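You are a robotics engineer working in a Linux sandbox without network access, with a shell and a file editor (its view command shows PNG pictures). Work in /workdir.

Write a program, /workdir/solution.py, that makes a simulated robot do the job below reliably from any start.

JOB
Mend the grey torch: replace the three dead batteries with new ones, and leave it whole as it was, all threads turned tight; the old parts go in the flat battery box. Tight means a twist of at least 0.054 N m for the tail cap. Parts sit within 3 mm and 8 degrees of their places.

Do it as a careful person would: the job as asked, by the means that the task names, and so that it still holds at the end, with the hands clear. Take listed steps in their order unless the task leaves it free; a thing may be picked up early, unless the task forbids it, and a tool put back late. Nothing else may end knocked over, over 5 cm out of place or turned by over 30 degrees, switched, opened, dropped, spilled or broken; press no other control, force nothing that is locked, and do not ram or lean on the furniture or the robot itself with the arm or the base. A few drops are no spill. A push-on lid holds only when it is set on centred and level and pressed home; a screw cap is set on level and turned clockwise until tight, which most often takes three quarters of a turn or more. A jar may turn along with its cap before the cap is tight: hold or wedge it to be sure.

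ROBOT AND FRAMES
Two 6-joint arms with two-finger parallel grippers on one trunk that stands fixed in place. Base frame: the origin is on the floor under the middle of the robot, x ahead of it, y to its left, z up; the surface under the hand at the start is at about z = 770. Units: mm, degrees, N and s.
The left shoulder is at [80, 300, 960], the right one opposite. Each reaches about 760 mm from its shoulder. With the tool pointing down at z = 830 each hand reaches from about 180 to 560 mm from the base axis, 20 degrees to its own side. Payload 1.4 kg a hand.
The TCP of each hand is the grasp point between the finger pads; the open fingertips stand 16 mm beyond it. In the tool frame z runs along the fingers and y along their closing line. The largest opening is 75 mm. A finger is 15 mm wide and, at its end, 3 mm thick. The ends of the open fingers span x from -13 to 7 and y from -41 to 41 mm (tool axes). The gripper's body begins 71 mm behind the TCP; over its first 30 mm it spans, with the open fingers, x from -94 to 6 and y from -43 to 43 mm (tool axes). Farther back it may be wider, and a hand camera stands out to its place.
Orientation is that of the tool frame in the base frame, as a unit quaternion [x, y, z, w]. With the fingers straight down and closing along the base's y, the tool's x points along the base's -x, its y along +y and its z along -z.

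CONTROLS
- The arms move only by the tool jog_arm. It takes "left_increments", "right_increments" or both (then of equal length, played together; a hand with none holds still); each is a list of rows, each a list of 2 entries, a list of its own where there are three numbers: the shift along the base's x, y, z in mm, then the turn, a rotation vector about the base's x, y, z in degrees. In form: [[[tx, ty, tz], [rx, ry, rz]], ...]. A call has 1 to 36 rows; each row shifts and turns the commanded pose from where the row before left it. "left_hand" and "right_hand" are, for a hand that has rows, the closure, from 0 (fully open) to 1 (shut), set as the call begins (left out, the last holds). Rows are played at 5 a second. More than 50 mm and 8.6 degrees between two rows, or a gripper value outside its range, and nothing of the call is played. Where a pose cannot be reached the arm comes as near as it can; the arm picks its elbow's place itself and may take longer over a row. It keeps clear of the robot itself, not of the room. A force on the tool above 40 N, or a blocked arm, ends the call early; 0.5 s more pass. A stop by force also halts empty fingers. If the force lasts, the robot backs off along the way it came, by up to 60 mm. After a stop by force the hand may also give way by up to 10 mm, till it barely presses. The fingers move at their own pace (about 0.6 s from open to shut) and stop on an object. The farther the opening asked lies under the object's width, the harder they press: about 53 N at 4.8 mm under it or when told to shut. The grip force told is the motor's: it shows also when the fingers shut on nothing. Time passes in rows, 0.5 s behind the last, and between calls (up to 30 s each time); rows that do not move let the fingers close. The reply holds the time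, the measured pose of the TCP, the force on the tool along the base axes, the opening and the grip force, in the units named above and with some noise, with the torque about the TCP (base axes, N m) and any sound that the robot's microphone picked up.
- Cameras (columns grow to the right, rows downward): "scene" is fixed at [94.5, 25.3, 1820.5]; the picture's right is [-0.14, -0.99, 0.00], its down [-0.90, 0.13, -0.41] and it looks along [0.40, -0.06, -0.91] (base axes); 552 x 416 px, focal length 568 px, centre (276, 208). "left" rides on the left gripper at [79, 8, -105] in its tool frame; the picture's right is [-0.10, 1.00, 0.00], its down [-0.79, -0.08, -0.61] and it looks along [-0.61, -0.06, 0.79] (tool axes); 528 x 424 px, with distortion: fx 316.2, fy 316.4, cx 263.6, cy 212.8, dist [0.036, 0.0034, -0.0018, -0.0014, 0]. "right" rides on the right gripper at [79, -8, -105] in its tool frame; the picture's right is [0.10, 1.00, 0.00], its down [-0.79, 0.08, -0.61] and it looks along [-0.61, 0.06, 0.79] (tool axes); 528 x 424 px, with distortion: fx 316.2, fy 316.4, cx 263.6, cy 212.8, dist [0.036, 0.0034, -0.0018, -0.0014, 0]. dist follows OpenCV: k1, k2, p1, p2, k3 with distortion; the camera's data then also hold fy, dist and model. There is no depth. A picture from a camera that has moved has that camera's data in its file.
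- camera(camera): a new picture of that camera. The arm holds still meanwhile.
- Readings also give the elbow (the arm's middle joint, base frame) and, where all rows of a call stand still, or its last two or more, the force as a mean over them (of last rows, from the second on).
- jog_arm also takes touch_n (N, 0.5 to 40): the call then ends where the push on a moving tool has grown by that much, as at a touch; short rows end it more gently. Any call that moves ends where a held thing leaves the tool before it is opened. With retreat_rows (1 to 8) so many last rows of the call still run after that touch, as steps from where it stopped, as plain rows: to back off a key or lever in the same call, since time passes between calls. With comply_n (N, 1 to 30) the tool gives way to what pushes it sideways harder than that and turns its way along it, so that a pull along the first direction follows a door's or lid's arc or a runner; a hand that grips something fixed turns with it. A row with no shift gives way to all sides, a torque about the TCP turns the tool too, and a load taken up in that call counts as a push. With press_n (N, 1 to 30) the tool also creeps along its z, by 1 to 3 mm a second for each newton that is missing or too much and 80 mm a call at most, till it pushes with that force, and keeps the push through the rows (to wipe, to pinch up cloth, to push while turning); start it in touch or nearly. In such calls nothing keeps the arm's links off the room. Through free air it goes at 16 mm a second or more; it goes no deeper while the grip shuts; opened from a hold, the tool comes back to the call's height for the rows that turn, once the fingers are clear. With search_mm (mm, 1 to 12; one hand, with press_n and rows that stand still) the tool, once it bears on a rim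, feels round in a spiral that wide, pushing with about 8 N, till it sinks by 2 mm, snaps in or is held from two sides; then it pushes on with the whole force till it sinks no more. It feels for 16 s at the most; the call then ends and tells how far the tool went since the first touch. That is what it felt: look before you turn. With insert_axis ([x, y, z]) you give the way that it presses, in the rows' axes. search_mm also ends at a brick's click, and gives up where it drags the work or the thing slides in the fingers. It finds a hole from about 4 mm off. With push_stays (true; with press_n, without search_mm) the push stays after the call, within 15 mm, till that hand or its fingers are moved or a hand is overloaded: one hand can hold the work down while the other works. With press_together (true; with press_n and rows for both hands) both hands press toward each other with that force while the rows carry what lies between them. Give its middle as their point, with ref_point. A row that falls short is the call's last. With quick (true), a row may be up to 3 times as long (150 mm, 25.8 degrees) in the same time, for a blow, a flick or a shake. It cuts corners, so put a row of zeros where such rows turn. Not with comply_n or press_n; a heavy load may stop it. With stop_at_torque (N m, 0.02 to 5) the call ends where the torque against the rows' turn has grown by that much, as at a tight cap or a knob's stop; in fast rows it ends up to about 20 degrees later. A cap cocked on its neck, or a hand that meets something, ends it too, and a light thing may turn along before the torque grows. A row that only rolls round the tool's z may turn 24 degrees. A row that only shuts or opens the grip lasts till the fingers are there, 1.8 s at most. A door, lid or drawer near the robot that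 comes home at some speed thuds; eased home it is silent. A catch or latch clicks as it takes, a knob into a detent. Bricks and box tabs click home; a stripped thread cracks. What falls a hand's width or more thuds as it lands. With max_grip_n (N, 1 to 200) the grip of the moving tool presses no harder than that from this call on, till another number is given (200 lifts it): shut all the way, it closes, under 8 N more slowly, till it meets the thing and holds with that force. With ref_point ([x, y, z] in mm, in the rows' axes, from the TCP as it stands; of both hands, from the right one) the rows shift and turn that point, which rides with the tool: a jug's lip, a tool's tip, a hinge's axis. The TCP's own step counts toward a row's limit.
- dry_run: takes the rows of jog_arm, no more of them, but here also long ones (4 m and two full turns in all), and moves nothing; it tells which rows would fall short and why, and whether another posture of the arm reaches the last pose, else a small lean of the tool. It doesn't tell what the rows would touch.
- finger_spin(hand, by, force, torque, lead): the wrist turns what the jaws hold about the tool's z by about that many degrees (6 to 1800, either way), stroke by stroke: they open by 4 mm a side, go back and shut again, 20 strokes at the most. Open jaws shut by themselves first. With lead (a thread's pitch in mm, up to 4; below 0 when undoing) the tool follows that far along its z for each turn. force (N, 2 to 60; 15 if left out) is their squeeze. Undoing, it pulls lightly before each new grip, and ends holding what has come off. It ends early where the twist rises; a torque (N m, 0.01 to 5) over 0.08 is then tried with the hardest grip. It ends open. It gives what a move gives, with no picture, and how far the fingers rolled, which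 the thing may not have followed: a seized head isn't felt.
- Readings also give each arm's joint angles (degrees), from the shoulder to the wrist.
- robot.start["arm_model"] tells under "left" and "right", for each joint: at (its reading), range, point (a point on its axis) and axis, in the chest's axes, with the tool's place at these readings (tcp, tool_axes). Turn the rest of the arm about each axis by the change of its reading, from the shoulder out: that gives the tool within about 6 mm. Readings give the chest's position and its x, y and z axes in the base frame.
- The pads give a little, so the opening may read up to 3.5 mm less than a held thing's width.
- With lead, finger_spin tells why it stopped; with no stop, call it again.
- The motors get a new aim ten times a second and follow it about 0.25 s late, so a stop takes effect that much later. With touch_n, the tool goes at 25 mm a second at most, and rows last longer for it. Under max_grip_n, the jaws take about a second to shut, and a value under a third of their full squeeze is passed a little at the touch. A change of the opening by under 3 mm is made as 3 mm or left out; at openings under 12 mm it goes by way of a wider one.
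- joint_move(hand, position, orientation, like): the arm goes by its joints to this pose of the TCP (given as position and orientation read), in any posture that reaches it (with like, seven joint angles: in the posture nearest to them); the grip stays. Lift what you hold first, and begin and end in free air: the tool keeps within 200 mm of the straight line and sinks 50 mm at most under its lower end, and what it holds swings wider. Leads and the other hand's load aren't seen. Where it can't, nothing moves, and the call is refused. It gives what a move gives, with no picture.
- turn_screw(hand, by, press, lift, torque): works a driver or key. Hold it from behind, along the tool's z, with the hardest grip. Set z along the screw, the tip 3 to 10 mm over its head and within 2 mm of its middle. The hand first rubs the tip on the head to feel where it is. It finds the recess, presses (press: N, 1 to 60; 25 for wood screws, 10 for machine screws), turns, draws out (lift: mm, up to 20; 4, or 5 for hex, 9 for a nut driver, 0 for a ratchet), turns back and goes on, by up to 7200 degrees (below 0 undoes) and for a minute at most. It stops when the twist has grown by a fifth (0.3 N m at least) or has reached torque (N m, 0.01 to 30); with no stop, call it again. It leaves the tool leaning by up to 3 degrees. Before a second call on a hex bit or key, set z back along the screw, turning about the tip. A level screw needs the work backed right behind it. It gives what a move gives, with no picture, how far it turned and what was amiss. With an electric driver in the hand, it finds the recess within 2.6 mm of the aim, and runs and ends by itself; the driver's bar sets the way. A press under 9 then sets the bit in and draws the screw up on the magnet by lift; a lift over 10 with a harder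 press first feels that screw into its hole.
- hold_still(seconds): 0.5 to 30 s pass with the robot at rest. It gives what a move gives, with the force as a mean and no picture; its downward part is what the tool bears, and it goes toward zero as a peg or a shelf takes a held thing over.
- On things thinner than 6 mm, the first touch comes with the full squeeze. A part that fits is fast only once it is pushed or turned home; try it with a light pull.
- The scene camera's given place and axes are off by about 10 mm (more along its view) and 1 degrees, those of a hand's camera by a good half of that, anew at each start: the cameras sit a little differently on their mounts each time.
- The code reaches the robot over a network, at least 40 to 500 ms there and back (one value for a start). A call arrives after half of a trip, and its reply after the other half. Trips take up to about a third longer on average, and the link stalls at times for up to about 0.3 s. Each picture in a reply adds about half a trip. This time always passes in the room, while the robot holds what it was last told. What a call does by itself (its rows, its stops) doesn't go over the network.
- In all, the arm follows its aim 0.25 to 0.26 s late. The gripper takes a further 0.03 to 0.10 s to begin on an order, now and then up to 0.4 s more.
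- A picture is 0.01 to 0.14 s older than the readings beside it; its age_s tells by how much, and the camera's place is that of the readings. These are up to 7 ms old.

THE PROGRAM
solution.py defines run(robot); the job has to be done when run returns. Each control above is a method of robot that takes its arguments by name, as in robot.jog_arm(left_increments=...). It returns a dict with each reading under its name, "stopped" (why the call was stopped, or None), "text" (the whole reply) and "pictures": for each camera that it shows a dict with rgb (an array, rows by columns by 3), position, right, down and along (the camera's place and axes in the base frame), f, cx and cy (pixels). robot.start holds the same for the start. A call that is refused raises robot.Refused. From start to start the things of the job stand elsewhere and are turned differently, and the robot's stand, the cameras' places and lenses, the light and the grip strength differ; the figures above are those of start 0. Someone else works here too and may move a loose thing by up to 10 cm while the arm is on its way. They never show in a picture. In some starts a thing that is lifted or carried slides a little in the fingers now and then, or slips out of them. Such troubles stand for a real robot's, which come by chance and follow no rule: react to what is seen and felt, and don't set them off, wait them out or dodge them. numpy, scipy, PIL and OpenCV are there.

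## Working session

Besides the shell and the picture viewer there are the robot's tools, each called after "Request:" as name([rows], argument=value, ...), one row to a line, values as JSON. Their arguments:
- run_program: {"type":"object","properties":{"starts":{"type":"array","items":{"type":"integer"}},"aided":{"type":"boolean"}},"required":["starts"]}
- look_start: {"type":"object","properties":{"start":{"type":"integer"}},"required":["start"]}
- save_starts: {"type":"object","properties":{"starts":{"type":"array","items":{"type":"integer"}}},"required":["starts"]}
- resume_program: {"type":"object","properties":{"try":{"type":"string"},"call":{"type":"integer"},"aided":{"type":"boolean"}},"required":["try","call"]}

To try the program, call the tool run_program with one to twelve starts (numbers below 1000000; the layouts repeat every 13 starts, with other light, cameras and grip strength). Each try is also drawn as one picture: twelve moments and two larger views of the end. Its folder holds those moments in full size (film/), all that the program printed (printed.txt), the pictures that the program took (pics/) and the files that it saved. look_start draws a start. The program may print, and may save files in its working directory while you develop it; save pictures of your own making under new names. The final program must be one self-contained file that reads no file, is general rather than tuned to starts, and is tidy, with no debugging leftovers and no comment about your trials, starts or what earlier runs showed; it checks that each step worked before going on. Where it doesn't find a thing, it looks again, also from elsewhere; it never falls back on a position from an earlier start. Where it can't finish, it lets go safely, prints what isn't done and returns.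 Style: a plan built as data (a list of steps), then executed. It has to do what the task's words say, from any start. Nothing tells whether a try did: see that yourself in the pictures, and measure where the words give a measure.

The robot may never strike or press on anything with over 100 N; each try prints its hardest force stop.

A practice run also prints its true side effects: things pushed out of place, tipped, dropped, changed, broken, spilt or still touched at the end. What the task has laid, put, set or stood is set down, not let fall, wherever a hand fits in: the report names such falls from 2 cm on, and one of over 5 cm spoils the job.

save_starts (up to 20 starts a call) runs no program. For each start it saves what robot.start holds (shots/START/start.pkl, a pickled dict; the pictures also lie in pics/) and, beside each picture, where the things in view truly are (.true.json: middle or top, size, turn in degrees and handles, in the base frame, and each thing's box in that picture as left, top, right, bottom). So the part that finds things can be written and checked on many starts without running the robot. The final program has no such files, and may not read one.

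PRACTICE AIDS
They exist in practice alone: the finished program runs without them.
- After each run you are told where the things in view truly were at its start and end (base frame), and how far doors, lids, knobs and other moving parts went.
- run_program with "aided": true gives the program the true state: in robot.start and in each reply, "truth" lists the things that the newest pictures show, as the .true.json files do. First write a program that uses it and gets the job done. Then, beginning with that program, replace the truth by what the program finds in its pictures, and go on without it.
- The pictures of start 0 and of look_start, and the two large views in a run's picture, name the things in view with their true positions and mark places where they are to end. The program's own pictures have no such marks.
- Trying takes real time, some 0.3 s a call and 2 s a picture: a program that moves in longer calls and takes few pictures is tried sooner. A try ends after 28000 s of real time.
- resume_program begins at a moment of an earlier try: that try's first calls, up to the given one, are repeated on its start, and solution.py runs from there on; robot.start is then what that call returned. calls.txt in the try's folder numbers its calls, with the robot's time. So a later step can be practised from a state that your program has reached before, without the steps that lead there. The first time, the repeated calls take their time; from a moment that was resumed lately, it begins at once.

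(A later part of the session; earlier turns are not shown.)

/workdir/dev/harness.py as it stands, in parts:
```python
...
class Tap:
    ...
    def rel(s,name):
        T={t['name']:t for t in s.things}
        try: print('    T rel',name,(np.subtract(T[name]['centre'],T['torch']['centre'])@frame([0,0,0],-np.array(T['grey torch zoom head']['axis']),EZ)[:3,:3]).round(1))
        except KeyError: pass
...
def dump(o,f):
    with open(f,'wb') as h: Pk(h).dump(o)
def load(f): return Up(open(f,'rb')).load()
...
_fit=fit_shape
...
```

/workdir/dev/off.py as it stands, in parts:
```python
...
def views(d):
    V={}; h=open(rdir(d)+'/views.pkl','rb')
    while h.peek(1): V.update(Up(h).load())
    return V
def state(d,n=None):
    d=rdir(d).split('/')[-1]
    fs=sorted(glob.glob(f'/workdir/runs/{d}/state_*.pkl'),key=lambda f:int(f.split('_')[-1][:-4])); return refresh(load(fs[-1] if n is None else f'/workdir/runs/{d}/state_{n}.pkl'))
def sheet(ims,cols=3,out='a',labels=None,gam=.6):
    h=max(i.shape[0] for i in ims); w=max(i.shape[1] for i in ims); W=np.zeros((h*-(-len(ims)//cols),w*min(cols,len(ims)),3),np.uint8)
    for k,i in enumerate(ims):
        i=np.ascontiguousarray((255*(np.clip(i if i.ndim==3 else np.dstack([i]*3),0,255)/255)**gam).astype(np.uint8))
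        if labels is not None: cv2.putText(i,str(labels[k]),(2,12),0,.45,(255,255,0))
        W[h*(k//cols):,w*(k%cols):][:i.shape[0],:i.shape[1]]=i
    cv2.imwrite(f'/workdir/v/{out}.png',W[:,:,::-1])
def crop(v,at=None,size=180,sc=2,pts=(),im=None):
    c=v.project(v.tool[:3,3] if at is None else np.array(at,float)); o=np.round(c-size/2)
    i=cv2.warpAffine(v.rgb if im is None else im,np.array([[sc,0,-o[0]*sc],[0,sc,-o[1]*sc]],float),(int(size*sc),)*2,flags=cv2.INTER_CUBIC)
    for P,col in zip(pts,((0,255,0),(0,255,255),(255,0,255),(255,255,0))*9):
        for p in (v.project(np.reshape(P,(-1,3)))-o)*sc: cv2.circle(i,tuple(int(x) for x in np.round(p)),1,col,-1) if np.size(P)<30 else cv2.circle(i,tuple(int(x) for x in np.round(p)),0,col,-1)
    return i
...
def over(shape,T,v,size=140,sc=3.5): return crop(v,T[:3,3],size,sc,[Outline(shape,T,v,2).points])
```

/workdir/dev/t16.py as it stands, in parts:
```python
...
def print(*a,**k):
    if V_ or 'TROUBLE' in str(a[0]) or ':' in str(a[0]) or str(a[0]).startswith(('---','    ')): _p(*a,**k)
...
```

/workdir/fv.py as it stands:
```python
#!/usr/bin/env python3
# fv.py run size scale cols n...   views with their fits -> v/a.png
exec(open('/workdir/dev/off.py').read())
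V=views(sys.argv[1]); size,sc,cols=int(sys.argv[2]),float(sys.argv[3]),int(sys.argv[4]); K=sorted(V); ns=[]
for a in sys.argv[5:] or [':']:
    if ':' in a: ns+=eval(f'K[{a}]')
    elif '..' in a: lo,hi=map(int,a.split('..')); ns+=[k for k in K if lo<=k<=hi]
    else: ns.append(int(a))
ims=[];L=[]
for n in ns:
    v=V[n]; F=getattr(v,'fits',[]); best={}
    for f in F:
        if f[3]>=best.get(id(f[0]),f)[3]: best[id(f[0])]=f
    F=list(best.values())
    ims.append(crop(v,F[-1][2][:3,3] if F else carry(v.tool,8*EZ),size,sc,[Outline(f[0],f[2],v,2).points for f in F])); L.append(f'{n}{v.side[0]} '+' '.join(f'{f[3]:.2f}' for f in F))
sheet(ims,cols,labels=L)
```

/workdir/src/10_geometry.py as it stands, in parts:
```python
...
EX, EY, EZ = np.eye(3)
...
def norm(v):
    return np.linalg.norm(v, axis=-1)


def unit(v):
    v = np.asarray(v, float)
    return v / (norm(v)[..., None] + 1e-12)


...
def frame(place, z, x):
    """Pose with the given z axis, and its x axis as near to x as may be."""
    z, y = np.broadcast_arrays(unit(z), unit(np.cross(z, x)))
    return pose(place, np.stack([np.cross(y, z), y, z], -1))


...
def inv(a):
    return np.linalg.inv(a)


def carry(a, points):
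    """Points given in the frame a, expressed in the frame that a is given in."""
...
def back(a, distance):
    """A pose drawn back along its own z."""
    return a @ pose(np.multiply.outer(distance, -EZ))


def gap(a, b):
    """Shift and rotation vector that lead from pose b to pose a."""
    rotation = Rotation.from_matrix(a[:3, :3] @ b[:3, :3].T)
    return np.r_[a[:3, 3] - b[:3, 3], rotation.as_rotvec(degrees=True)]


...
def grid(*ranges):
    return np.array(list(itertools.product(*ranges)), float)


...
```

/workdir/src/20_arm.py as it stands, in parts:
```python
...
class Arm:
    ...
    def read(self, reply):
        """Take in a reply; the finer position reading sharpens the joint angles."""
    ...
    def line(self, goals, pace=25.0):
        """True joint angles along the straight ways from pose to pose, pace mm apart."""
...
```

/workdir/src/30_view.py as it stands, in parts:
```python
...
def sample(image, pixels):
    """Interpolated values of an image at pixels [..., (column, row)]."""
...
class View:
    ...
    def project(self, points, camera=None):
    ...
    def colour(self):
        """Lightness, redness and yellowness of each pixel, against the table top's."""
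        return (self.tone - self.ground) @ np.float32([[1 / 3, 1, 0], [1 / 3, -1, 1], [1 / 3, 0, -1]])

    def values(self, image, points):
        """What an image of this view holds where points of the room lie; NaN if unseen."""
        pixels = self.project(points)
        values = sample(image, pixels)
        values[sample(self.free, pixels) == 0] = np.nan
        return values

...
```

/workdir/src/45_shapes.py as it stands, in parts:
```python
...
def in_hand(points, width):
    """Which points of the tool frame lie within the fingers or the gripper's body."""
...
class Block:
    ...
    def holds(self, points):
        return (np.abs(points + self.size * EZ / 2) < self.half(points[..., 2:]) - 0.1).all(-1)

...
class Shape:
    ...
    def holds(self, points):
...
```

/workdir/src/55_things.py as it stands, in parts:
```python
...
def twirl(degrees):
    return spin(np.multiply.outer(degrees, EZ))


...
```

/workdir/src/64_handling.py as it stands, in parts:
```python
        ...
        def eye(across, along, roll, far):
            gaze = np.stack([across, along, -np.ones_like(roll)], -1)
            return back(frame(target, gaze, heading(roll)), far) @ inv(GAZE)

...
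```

View /workdir/v/a.png

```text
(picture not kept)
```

```bash
cd /workdir; ./lg 044_start23 | grep -A32 "put in new cell 3 2" | cut -c1-160; ./fv.py 044_start23 170 1.45 6 747..830
```

```text
== mark 746 t=1173 put in new cell 3 20:27 1588 MB
 choose hand over the carrier [437.79 72.8 850. 46.73 44.1 62.69 -44.26 0.1 ] 1.46
 measure 752 r carrier [-1.6 0.4 0.9 3.6 4.2 5.4] 0.52
 measure 755 l carrier [-2.1 1.2 -5.2 1.9 1.5 2.5] 0.43
 measure 759 l carrier [ 1.9 -0.9 0.1 -2.4 -4.3 -5.8] 0.5
 measure 761 l carrier [ 6.4 2.1 3.6 -5.5 -3.2 -6.8] 0.58
 grip 765 carrier 18.4
 measure 769 l carrier [ 0.4 -1.1 -0.5 -3.1 -4. -3.1] 0.7
 choose pick up the torch [0.71 0.99] 0.54
 choose make way [397.61 114.9 850.67 -4.72] 1.17
 measure 773 r torch [ 0.6 -6. -1.2 0. -0.2 -0.4] 0.66
 measure 776 r torch [ 0.2 0.1 0.7 0. -0.1 0.7] 0.69
 measure 778 r torch [-1.2 0. 2.7 -0. 2.1 -0.2] 0.6
 grip 785 torch 28.1
 choose put in the carrier [407.24 17.96 854.08 84.73 44.96 27.25 -75.74 0.64] 1.25
 measure 789 r torch [-0.3 0.9 1.6 0.6 0.7 -0.8] 0.72
 measure 791 l torch [ 0.4 0.3 -2. -2.1 -1. 1.1] 0.89
 measure 793 l torch [-0.7 -0.2 1.1 -1.1 0.5 -0.5] 0.92
 measure 798 r carrier [-1.1 -1.4 0.7 0.8 2.7 -1.5] 0.46
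 measure 798 r torch [ 0.9 -0.4 1.2 2.8 0.1 -0.3] 0.66
 measure 798 l carrier [ 1.4 1.4 -1. -0.8 -2.9 1. ] 0.8
 measure 798 l torch [ 0.8 1.1 -2.2 -1.2 -1. 1.1] 0.9
 both [ 0. 2.2 15.1] [ 1. 5.9 14.4] [ 0. 3. 15.1] [-0.5 4.9 15. ]
 ! 803 jog_arm stopped in row 11 (left hand): the held thing left the tool; the commanded pose is now the measured one ['heard: thud', 'stopped in row 11 (left 
put the carrier back: stopped in row 11 (left hand): the held thing left the tool; the commanded pose is now the measured one
 TROUBLE 803 ['carry_out', 'insert_carrier', 'follow', 'play']
 choose look [ -0.19 -0.35 -85.07 310. ] 0.58
 choose make way [435.63 -14.06 865.92 -2.11] 1.22
 choose look [ 0.34 -0.22 -129.14 310. ] 0.17
 choose look [ 0.25 0.32 -109.85 311.99] 0.25
 choose make way [480. -55.97 878.97 -8. ] 2.27
 spot carrier [0.41, 0.41, 0.36, 0.36] [(([458., 60., 764.]), 0.26), (([460., 61., 764.]), 0.25), (([397., 107., 777.]), 0.23), (([397., 107., 777.]), 0.25)]
 choose look [ -0.09 -0.4 -67.26 310.93] 0.28
```

View /workdir/v/a.png

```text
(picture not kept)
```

```bash
cd /workdir; ./lg 044_start14 | grep -A60 "find the flat battery box" | grep -E "box|T " | cut -c1-130 | head -34; python3 - <<'E'
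exec(open('/workdir/dev/off.py').read())
V=views('044_start14'); J=state('044_start14')
ns=[n for n in V if 'box_cell' in V[n].tag and 'pick' not in V[n].tag and 'check' not in V[n].tag or 'find_box' in V[n].tag]
sheet([crop(V[n],J.room.box[:3,3]-20*EZ,250,1.3) for n in ns],4,labels=ns)
E
```

```text
== mark 1125 t=1673 find the flat battery box 20:47 1582 MB
 choose reach into the box [ 0.24 0.01 -6.09] 0.31
 box 1144 [-3.8 3.1 -2.8 0.1 -0. 0.1] 0.2841186075112228
 T dead battery [438.0, 110.0, 775.0] yaw 1.0 tilt 92 [770.0, 781.0] 
 T dead battery [354.0, 81.0, 775.0] yaw -180.0 tilt 9 [769.0, 781.0] 
 T dead battery [537.0, -161.0, 779.0] yaw -158.0 tilt 67 [772.0, 786.0] 
 T flat battery box [556.0, -195.0, 773.0] yaw -70.0 tilt None 
 T flat battery box [556.0, -195.0, 791.0] yaw -70.0 tilt 0 [770.0, 812.0] 
== mark 1153 t=1717 box dead cell 1 20:49 1582 MB
 choose reach into the box [0.48 0.01 6.04] 0.28
 box 1171 [ 3.2 2.2 -0.7 -0. -0. -0.5] 0.41407662425674746
 T dead battery [438.0, 110.0, 775.0] yaw 1.0 tilt 92 [770.0, 781.0] 
 T dead battery [566.0, -221.0, 779.0] yaw -160.0 tilt 28 [772.0, 786.0] 
 T dead battery [537.0, -160.0, 779.0] yaw -160.0 tilt 67 [772.0, 786.0] 
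 T flat battery box [556.0, -195.0, 773.0] yaw -70.0 tilt None 
 T flat battery box [556.0, -195.0, 791.0] yaw -70.0 tilt 0 [770.0, 812.0] 
== mark 1182 t=1755 box dead cell 2 20:52 1582 MB
 choose reach into the box [-0.49 -0.01 6.11] 0.34
 box 1207 [-0.1 1.6 -0.8 -0. 0.1 0.6] 0.33964932812607845
 T dead battery [548.0, -164.0, 785.0] yaw 6.0 tilt 117 [772.0, 798.0] 
 T dead battery [566.0, -224.0, 779.0] yaw -160.0 tilt 12 [773.0, 785.0] 
 T dead battery [536.0, -160.0, 779.0] yaw -160.0 tilt 67 [772.0, 786.0] 
 T flat battery box [555.0, -194.0, 773.0] yaw -70.0 tilt None 
 T flat battery box [555.0, -194.0, 791.0] yaw -70.0 tilt 0 [770.0, 812.0] 
== mark 1218 t=1802 box dead cell 3 20:54 1582 MB
```

View /workdir/v/a.png

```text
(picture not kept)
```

```bash
cd /workdir; cut -c1-400 runs/044_start14/printed.txt | tail -20; python3 - <<'E'
import json,numpy as np
for s in [0,1,2,3,4,5,7,8,10,12,13,14,15]:
    T=json.load(open(f'/workdir/shots/{s}/pics/000_scene.true.json')); T=T if isinstance(T,list) else T['things']
    B=[t for t in T if t['name']=='flat battery box' and t.get('tilt') is not None]
    if not B: continue
    B=B[0]; y=np.radians(B['yaw']); R=np.array([[np.cos(y),np.sin(y),0],[-np.sin(y),np.cos(y),0],[0,0,1]])
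    print(s,B['centre'],B['yaw'],B['size'],[((R@np.subtract(t['centre'],B['centre'])).round().tolist(),(t['yaw']-B['yaw']+90)%180-90,t['size']) for t in T if 'batt' in t['name'] and 'box' not in t['name'] and 'goal' not in t['name'] and np.hypot(*np.subtract(t['centre'],B['centre'])[:2])<40])
print([t for t in T if 'goal' in t['name'] or t['name']=='flat battery box'])
E
```

```text
2 [498.0, -178.0, 791.0] -59.0 [95.0, 75.0, 42.0] []
4 [533.0, -304.0, 791.0] -76.0 [95.0, 75.0, 42.0] [([0.0, 0.0, 9.0], -50.0, [44.0, 10.0, 10.0]), ([0.0, 0.0, -2.0], -27.0, [44.0, 10.0, 10.0]), ([0.0, 0.0, -12.0], -30.0, [44.0, 10.0, 10.0])]
5 [597.0, -340.0, 791.0] -89.0 [95.0, 75.0, 42.0] [([0.0, 1.0, 9.0], -50.0, [44.0, 10.0, 10.0]), ([0.0, 1.0, -2.0], -27.0, [44.0, 10.0, 10.0]), ([0.0, 0.0, -12.0], -30.0, [44.0, 10.0, 10.0])]
8 [521.0, -308.0, 791.0] -81.0 [95.0, 75.0, 42.0] [([0.0, 1.0, 9.0], -50.0, [44.0, 10.0, 10.0]), ([0.0, 1.0, -2.0], -27.0, [44.0, 10.0, 10.0]), ([0.0, 0.0, -12.0], -30.0, [44.0, 10.0, 10.0])]
12 [514.0, -301.0, 791.0] -74.0 [95.0, 75.0, 42.0] [([1.0, 1.0, 9.0], -50.0, [44.0, 10.0, 10.0]), ([0.0, 0.0, -2.0], -27.0, [44.0, 10.0, 10.0]), ([0.0, 0.0, -12.0], -31.0, [44.0, 10.0, 10.0])]
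[{'name': 'flat battery box', 'top': [498.0, -178.0, 773.0], 'size': [86.0, 66.0], 'yaw': -59.0}]
```

```bash
cd /workdir
cat > dev/t44.py <<'E'
exec(open('/workdir/dev/off.py').read())
# collect all carrier fits
out=[]
for d in sorted(glob.glob('/workdir/runs/044*')):
    name=d.split('/')[-1]; V=views(name)
    for n,v in sorted(V.items()):
        F=[f for f in getattr(v,'fits',[]) if getattr(f[0],'fins',0)]
        if F and 'spot' not in v.tag and 'scan' not in v.tag:
            f=max(F,key=lambda f:f[3]); out.append((name[9:],n,v,f))
dump(out,'/workdir/dev/carriers.pkl'); print(len(out))
import collections
for s in sorted({o[0] for o in out}): print(s,' '.join(f'{o[1]}{o[2].side[0]}{int(o[3][3]*100)}' for o in out if o[0]==s))
E
python3 dev/t44.py | cut -c1-700
```

```text
339
13 255l52 274l60 277r65 280r71 282r61 295r66 298l61 302l60 390r77 393l71 399l53 403r77 404l43 414r74 427r73 437r74 449r73 482r45 493r46 500l42 505l49 514l52 530l58 533r57 536r64 538r59 549r53 564r51 571l53 575l57 580l59 589l80 592r63 595r56 597r46 604r69 612r99 615l59 618l79 626l83 636l124 639r57 641r60 643r48 655r61 667r28
14 241l72 258l43 261r51 266r47 268r48 285r77 288l43 291l53 377r80 379l56 382l62 385r65 386l58 399r94 414r81 417r68 420l39 422l44 424l43 436l40 440r56 443r52 449r42 461r47 464l57 467l66 533r61 535l48 539l51 543r61 544l43 557r83 565r58 567l69 571l40 576r64 577l47 589r79 602r65 617r56 623r44 626l31 628l37 630l46 643l40 646r76 648r82 652r70 664r101 667l58 672l71 749r88 751l97 755l29 759r83 760l123 775r81 785r88 787l54 790l82 794r95 795l32 808r93 813r125 815l93 817l95 820r126 821l78 829r106 835r121 837l88 841l78 844r123 845l79 859r115 874r126 885r126 898r128 902r113 905l55 908l75 910l55 920l88 957r43 958l88
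17 277l64 302l63 305r52 307r49 312r35 335r45 338l56 346l61 451r48 453l62 458l55 462r58 463l52 474r49 483r56 485l61 491l45 495r60 496l68 513r44 520r62 522l69 527l57 532r66 533l55 552r60 581l68 588l86 594l61 600l70 612l96 618l101 621l99 624l87 631l115 634r73 638r69 641r66 682r76 684l61 690l58 693r79 694l49 709r87
18 250l47 274l38 277r41 280r39 283r41 295r32 298l34 302l37 324r34 327l40 345r35 348l41 351l28 370r30 373l40 376l34 393r28 396l36 399l38 422r25 425l40 430l29
20 260l54 284l63 287r54 291r49 294r48 321r34 324l59 329l71 420r57 422l63 428l42 431r47 432l66 444r51 459r47
21 245l56 262l61 265r45 267r55 276r45 294r52 297l75 301l73 392r59 394l50 399l62 404r64 405l70 420r79 434r67 439r83 442l55 444l53 452l59 473l84 476r66 478r72 480r67 494r70 497l51 502l60
23 236l78 258l68 261r60 264r46 267r50 281r54 284l57 289l73 369r58 371l99 375l90 378r65 379l86 393r77 405r56 411r65 414l73 418l71 423l71 435l90 438r51 440r56 442r54 457r54 460l55 463l76 544r66 546l53 549l56 551r64 552l65 563r72 575r62 580r61 583l51 585l53 587l59 598l68 601r41 603r48 605r37 621r51 624l64 627l68 707r58 709l62 713l41 717r23 718l48 735r94 746r61 752r51 755l42 759l49 761l57 769l70 797r46 798l79 963l37 966l36 974l30
25 228l85 248l84 251r61 254r71 256r54 273r73 276l65 280l67 364r72 367l73 371l70 375r71 376l91 386r81 395r62 397l78 401l67 407r75 408l78 419r82 426r80 428l73 434l69 438r78 439l72 450r86 463r72 474r69 487r66 537r69 539l77 542l84 544r71 545l88 555r83 572r64 582r64 595r55 615r69 632l23
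```

```bash
cd /workdir; cat > dev/t45.py <<'E'
exec(open('/workdir/dev/off.py').read())
C={f'{s}:{n}':(v,f) for s,n,v,f in load('/workdir/dev/carriers.pkl')}
K=sys.argv[1:]
sheet([over(C[k][1][0],C[k][1][2],C[k][0],140,2.1) for k in K],5,labels=[f'{k}{C[k][0].side[0]} {C[k][1][3]:.2f}' for k in K],gam=.5)
E
python3 dev/t45.py 14:241 14:258 14:268 14:288 14:422 14:436 14:449 14:461 14:544 14:623 14:628 14:643 14:664 14:755 17:312 17:335 20:321 20:428 21:276 21:294
```

```text
(no output)
```

View /workdir/v/a.png

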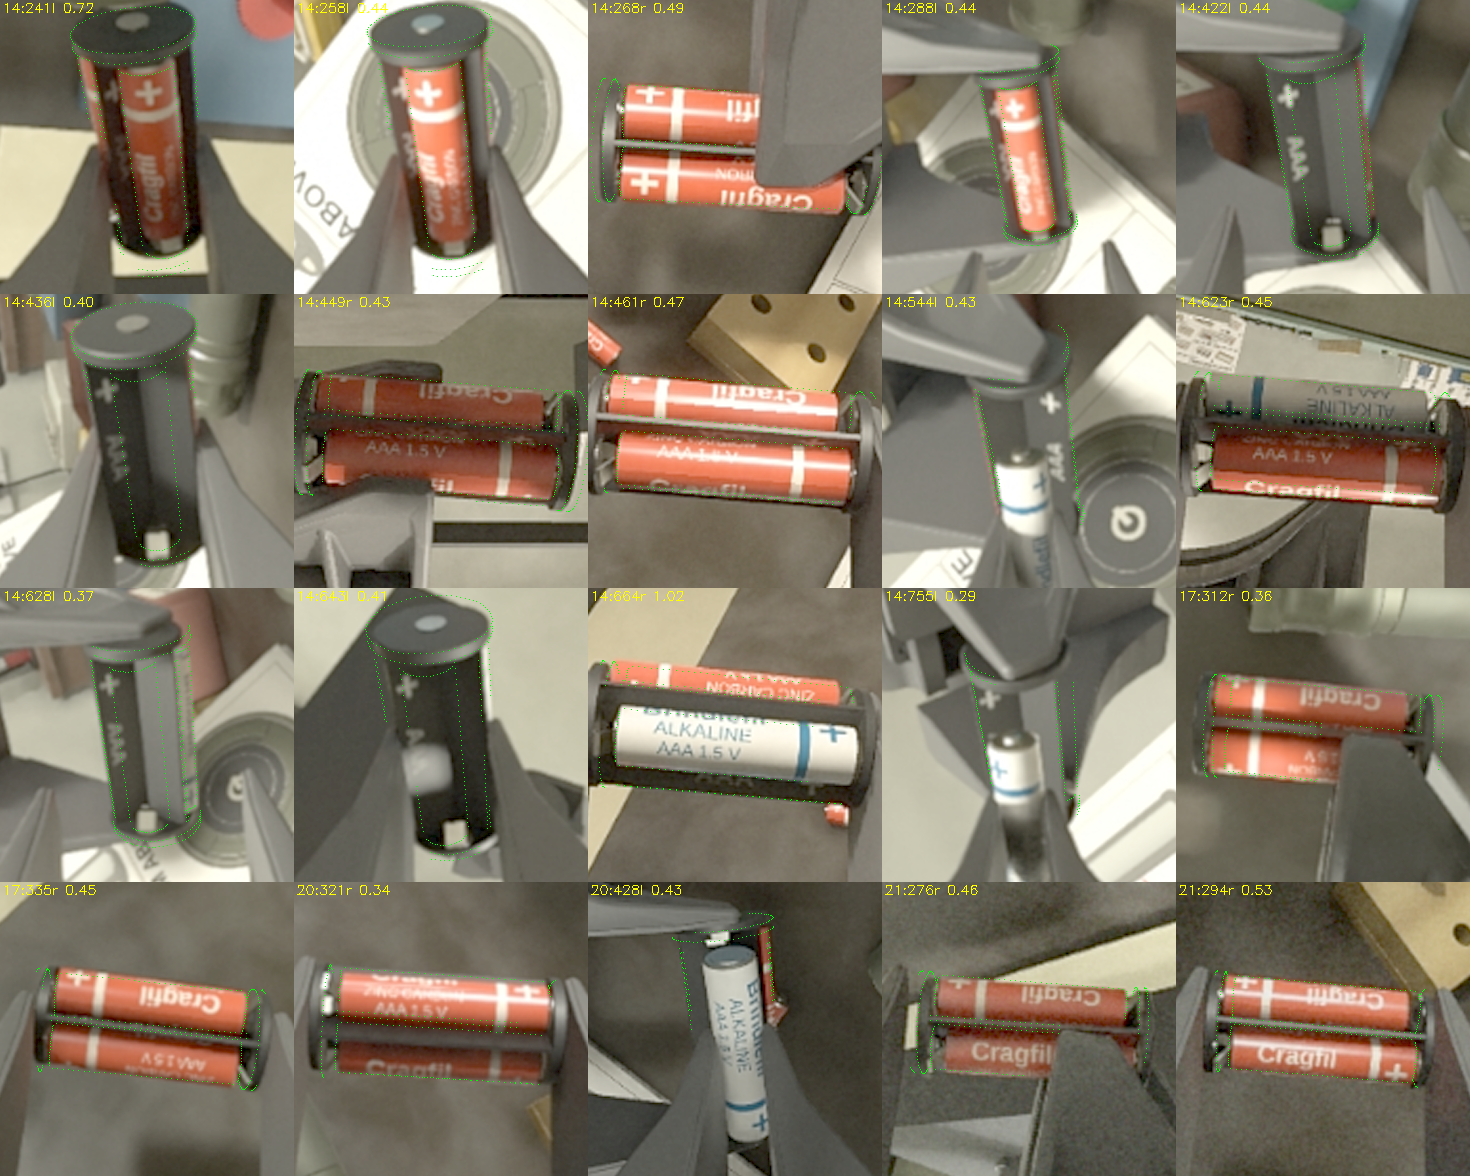

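```bash
cd /workdir; cat > dev/t46.py <<'E'
exec(open('/workdir/dev/off.py').read())
C={f'{s}:{n}':(v,f) for s,n,v,f in load('/workdir/dev/carriers.pkl')}
def holder(v,f):
    c=[(norm(carry(T,8*EZ)-f[1][:3,3]),i) for i,(T,w) in enumerate(v.hands) if 50<w<55 or 17<w<24]
    return min(c)[1] if c and min(c)[0]<20 else None
def fit_held(v,f,guess,shape=None,play=10):
    i=holder(v,f); T=v.hands[i][0]; lw=np.abs((inv(T)@guess)[:3,2])
    shifts=np.hypot([2,1,1.5] if i==0 else 2.5,3.5*lw*(1-EY)); turns=[1,3,1]*(1-lw)+play*lw
    return _fit(shape or f[0],guess,np.r_[shifts,turns],[v],back(T,-8))
if __name__=='__main__':
  for k in sys.argv[1:]:
    v,f=C[k]; t=time.time(); R=[fit_held(v,f,f[1]@twirl(p)) for p in range(-60,60,20)]
    print(k,v.side[0],[(round(float(gap(inv(f[2])@w,np.eye(4))[5])),int(s*100)) for w,s in R],round(time.time()-t,1))
E
python3 dev/t46.py 18:250 18:274 18:277 18:283 18:295 18:298 18:302 14:258 14:288 14:422 14:449 14:461 14:623 14:628 14:643 17:312 17:335 20:321 21:276 21:294
```

```text
18:250 l [(-58, 45), (-52, 32), (-9, 46), (0, 47), (26, 32), (43, 38)] 0.4
18:274 l [(-55, 45), (-43, 41), (-40, 29), (0, 38), (12, 34), (41, 38)] 0.4
18:277 r [(-38, 58), (-35, 57), (0, 52), (-7, 40), (41, 50), (67, 57)] 0.5
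18:283 r [(-48, 66), (-43, 57), (-3, 32), (0, 40), (34, 39), (71, 53)] 0.4
18:295 r [(-47, 39), (-7, 33), (0, 46), (0, 32), (30, 31), (34, 33)] 0.4
18:298 l [(-69, 44), (-65, 40), (-41, 46), (-1, 34), (3, 33), (48, 41)] 0.5
18:302 l [(-83, 34), (-56, 47), (-55, 42), (0, 37), (3, 27), (36, 35)] 0.5
14:258 l [(-75, 35), (-42, 34), (-36, 38), (0, 43), (2, 48), (17, 40)] 0.4
14:288 l [(-62, 36), (-36, 36), (-36, 37), (0, 43), (2, 42), (37, 35)] 0.5
14:422 l [(-68, 32), (-46, 34), (-3, 37), (0, 44), (4, 36), (50, 31)] 0.5
14:449 r [(-71, 33), (-28, 29), (-28, 33), (-3, 42), (8, 38), (23, 36)] 0.5
14:461 r [(-61, 40), (-14, 34), (-2, 37), (0, 47), (20, 50), (54, 53)] 0.4
14:623 r [(-63, 35), (-61, 41), (-25, 30), (0, 45), (1, 44), (2, 43)] 0.4
14:628 l [(-76, 40), (-47, 30), (-11, 35), (0, 37), (11, 37), (44, 27)] 0.5
14:643 l [(-52, 33), (-12, 39), (-1, 41), (0, 40), (-3, 36), (43, 39)] 0.4
17:312 r [(-46, 32), (-26, 32), (-6, 38), (0, 36), (26, 44), (28, 40)] 0.4
17:335 r [(-60, 37), (-55, 30), (-10, 37), (0, 45), (9, 58), (21, 44)] 0.5
20:321 r [(-67, 47), (-27, 32), (-10, 22), (0, 34), (1, 34), (52, 46)] 0.4
21:276 r [(-62, 32), (-17, 42), (-16, 45), (0, 45), (20, 37), (45, 38)] 0.4
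21:294 r [(-65, 61), (-57, 49), (0, 49), (0, 52), (27, 53), (3, 48)] 0.4
```

```bash
cd /workdir; cat > dev/t47.py <<'E'
__name__='x'; exec(open('/workdir/dev/t46.py').read())
def strip(v,shape,where):
    eye=v.camera[:3,3]; F=frame(where[:3,3],where[:3,2],eye-where[:3,3])
    P=carry(F,grid([6],np.arange(-18,18.1,.5),np.arange(-15,15.1,.5))).reshape(73,-1,3)
    sight=P[...,None,:]+unit(eye-P)[...,None,:]*np.r_[-4:25:1,25:100:3][:,None]; hid=np.zeros(sight.shape[:-1],bool)
    for T,w in v.hands: hid|=in_hand(carry(inv(T),sight),w)
    for o,pl in v.loads:
        if not o.fins: hid|=o.holds(carry(inv(pl),sight))
    c=v.values(v.colour(),P); c[hid.any(-1)]=np.nan
    rgb=sample(v.rgb,v.project(P)); rgb[np.isnan(c[...,0])]=(0,0,120); return c,rgb
K=sys.argv[1:]; ims=[]
import warnings; warnings.simplefilter('ignore')
for k in K:
    v,f=C[k]; c,rgb=strip(v,f[0],f[2]); m=np.nan_to_num(np.nanmedian(c,1))
    im=np.full((150,219,3),255,np.uint8)
    for g in -1,0,1: cv2.line(im,(0,80-g*40),(219,80-g*40),(150,)*3)
    for j,col in (0,(0,0,0)),(1,(255,0,0)): cv2.polylines(im,[np.c_[np.arange(73)*3,80-40*m[:,j]].astype(np.int32)],False,col)
    ims.append(np.pad(np.vstack([cv2.resize(rgb.swapaxes(0,1),(219,90)),im]),((0,2),(0,4),(0,0))))
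sheet(ims,7,labels=K,gam=.7)
E
python3 dev/t47.py 18:274 18:283 18:295 18:302 14:241 14:258 14:449 14:461 14:422 14:623 14:628 14:664 14:755 14:902 14:908 14:920 14:957 17:335 20:321 20:428 21:439 21:452 21:478 21:494 25:615 23:583 23:601 13:403
```

```text
(no output)
```

View /workdir/v/a.png

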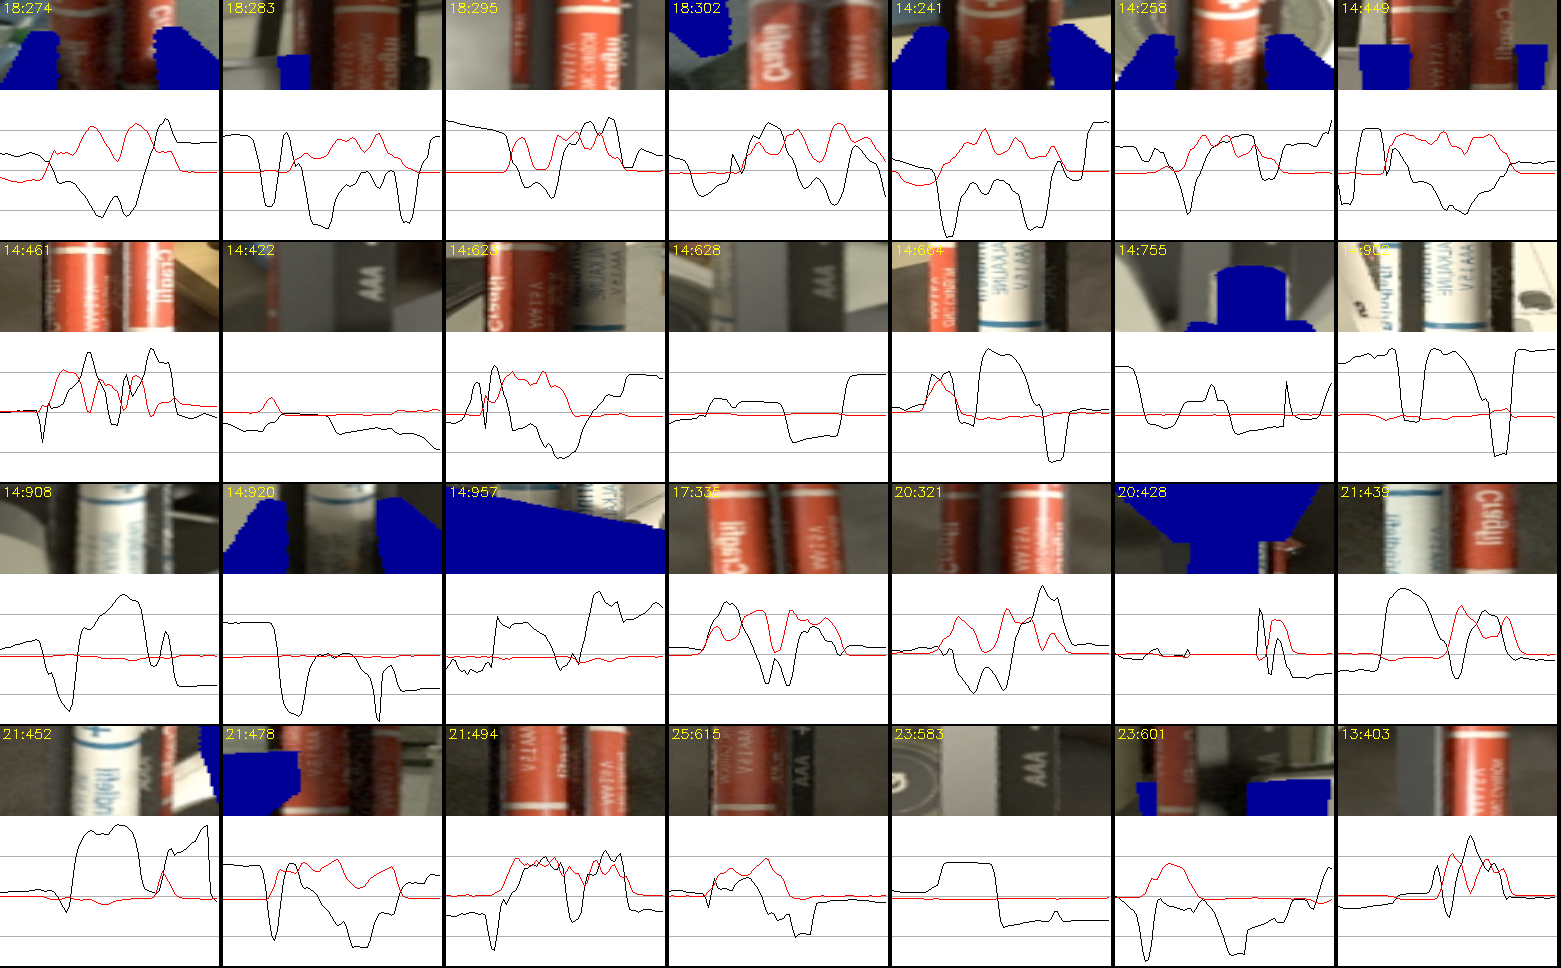

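```bash
cd /workdir; cat > dev/t48.py <<'E'
__name__='x'; exec(open('/workdir/dev/t46.py').read())
# rectified views on the plane through the axis, with a mm grid
ims=[]
for k in sys.argv[1:]:
    v,f=C[k]; W=f[2]; T=v.hands[holder(v,f)][0]; g=inv(T)@W; print(k,'grip',g[:3,3],g[:3,2],'w',v.width,'dist',norm(v.camera[:3,3]-W[:3,3]))
    F=frame(carry(T,g[:3,3]*[1,0,1]),T[:3,1],v.camera[:3,3]-W[:3,3]); S=12
    P=carry(F,grid([0],np.arange(-16,16,1/S),np.arange(-31,31,1/S))).reshape(32*S,-1,3)
    im=cv2.remap(v.rgb,np.float32(v.project(P)),None,cv2.INTER_CUBIC)
    for t in range(-30,31,5): im[:10 if t%10 else 20,(t+31)*S]=im[-10:,(t+31)*S]=(0,255,0)
    for t in range(-15,16,5): im[(t+16)*S,::12]=(0,255,0)
    ims.append(im)
sheet(ims,2,labels=sys.argv[1:],gam=.45)
E
python3 dev/t48.py 14:461 14:664 18:295 14:414 14:902 23:752
```

```text
14:461 grip [-2.38  1.42 10.72] [ 0. -1.  0.] w 52.8 dist 133.0230456096034
14:664 grip [-1.84  1.69  7.05] [-0.01  1.   -0.01] w 52.8 dist 129.58514324913102
18:295 grip [-2.69  1.13  6.73] [ 0. -1.  0.] w 52.6 dist 132.15043909038866
14:414 grip [-3.39 -0.89  9.76] [ 0.    1.   -0.01] w 52.8 dist 132.64403296005855
14:902 grip [-2.95  1.49  8.12] [-0.  1. -0.] w 52.8 dist 131.29372995460062
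23:752 grip [ 1.21 -0.13  7.72] [-0.  1.  0.] w 52.7 dist 131.6367001891048
```

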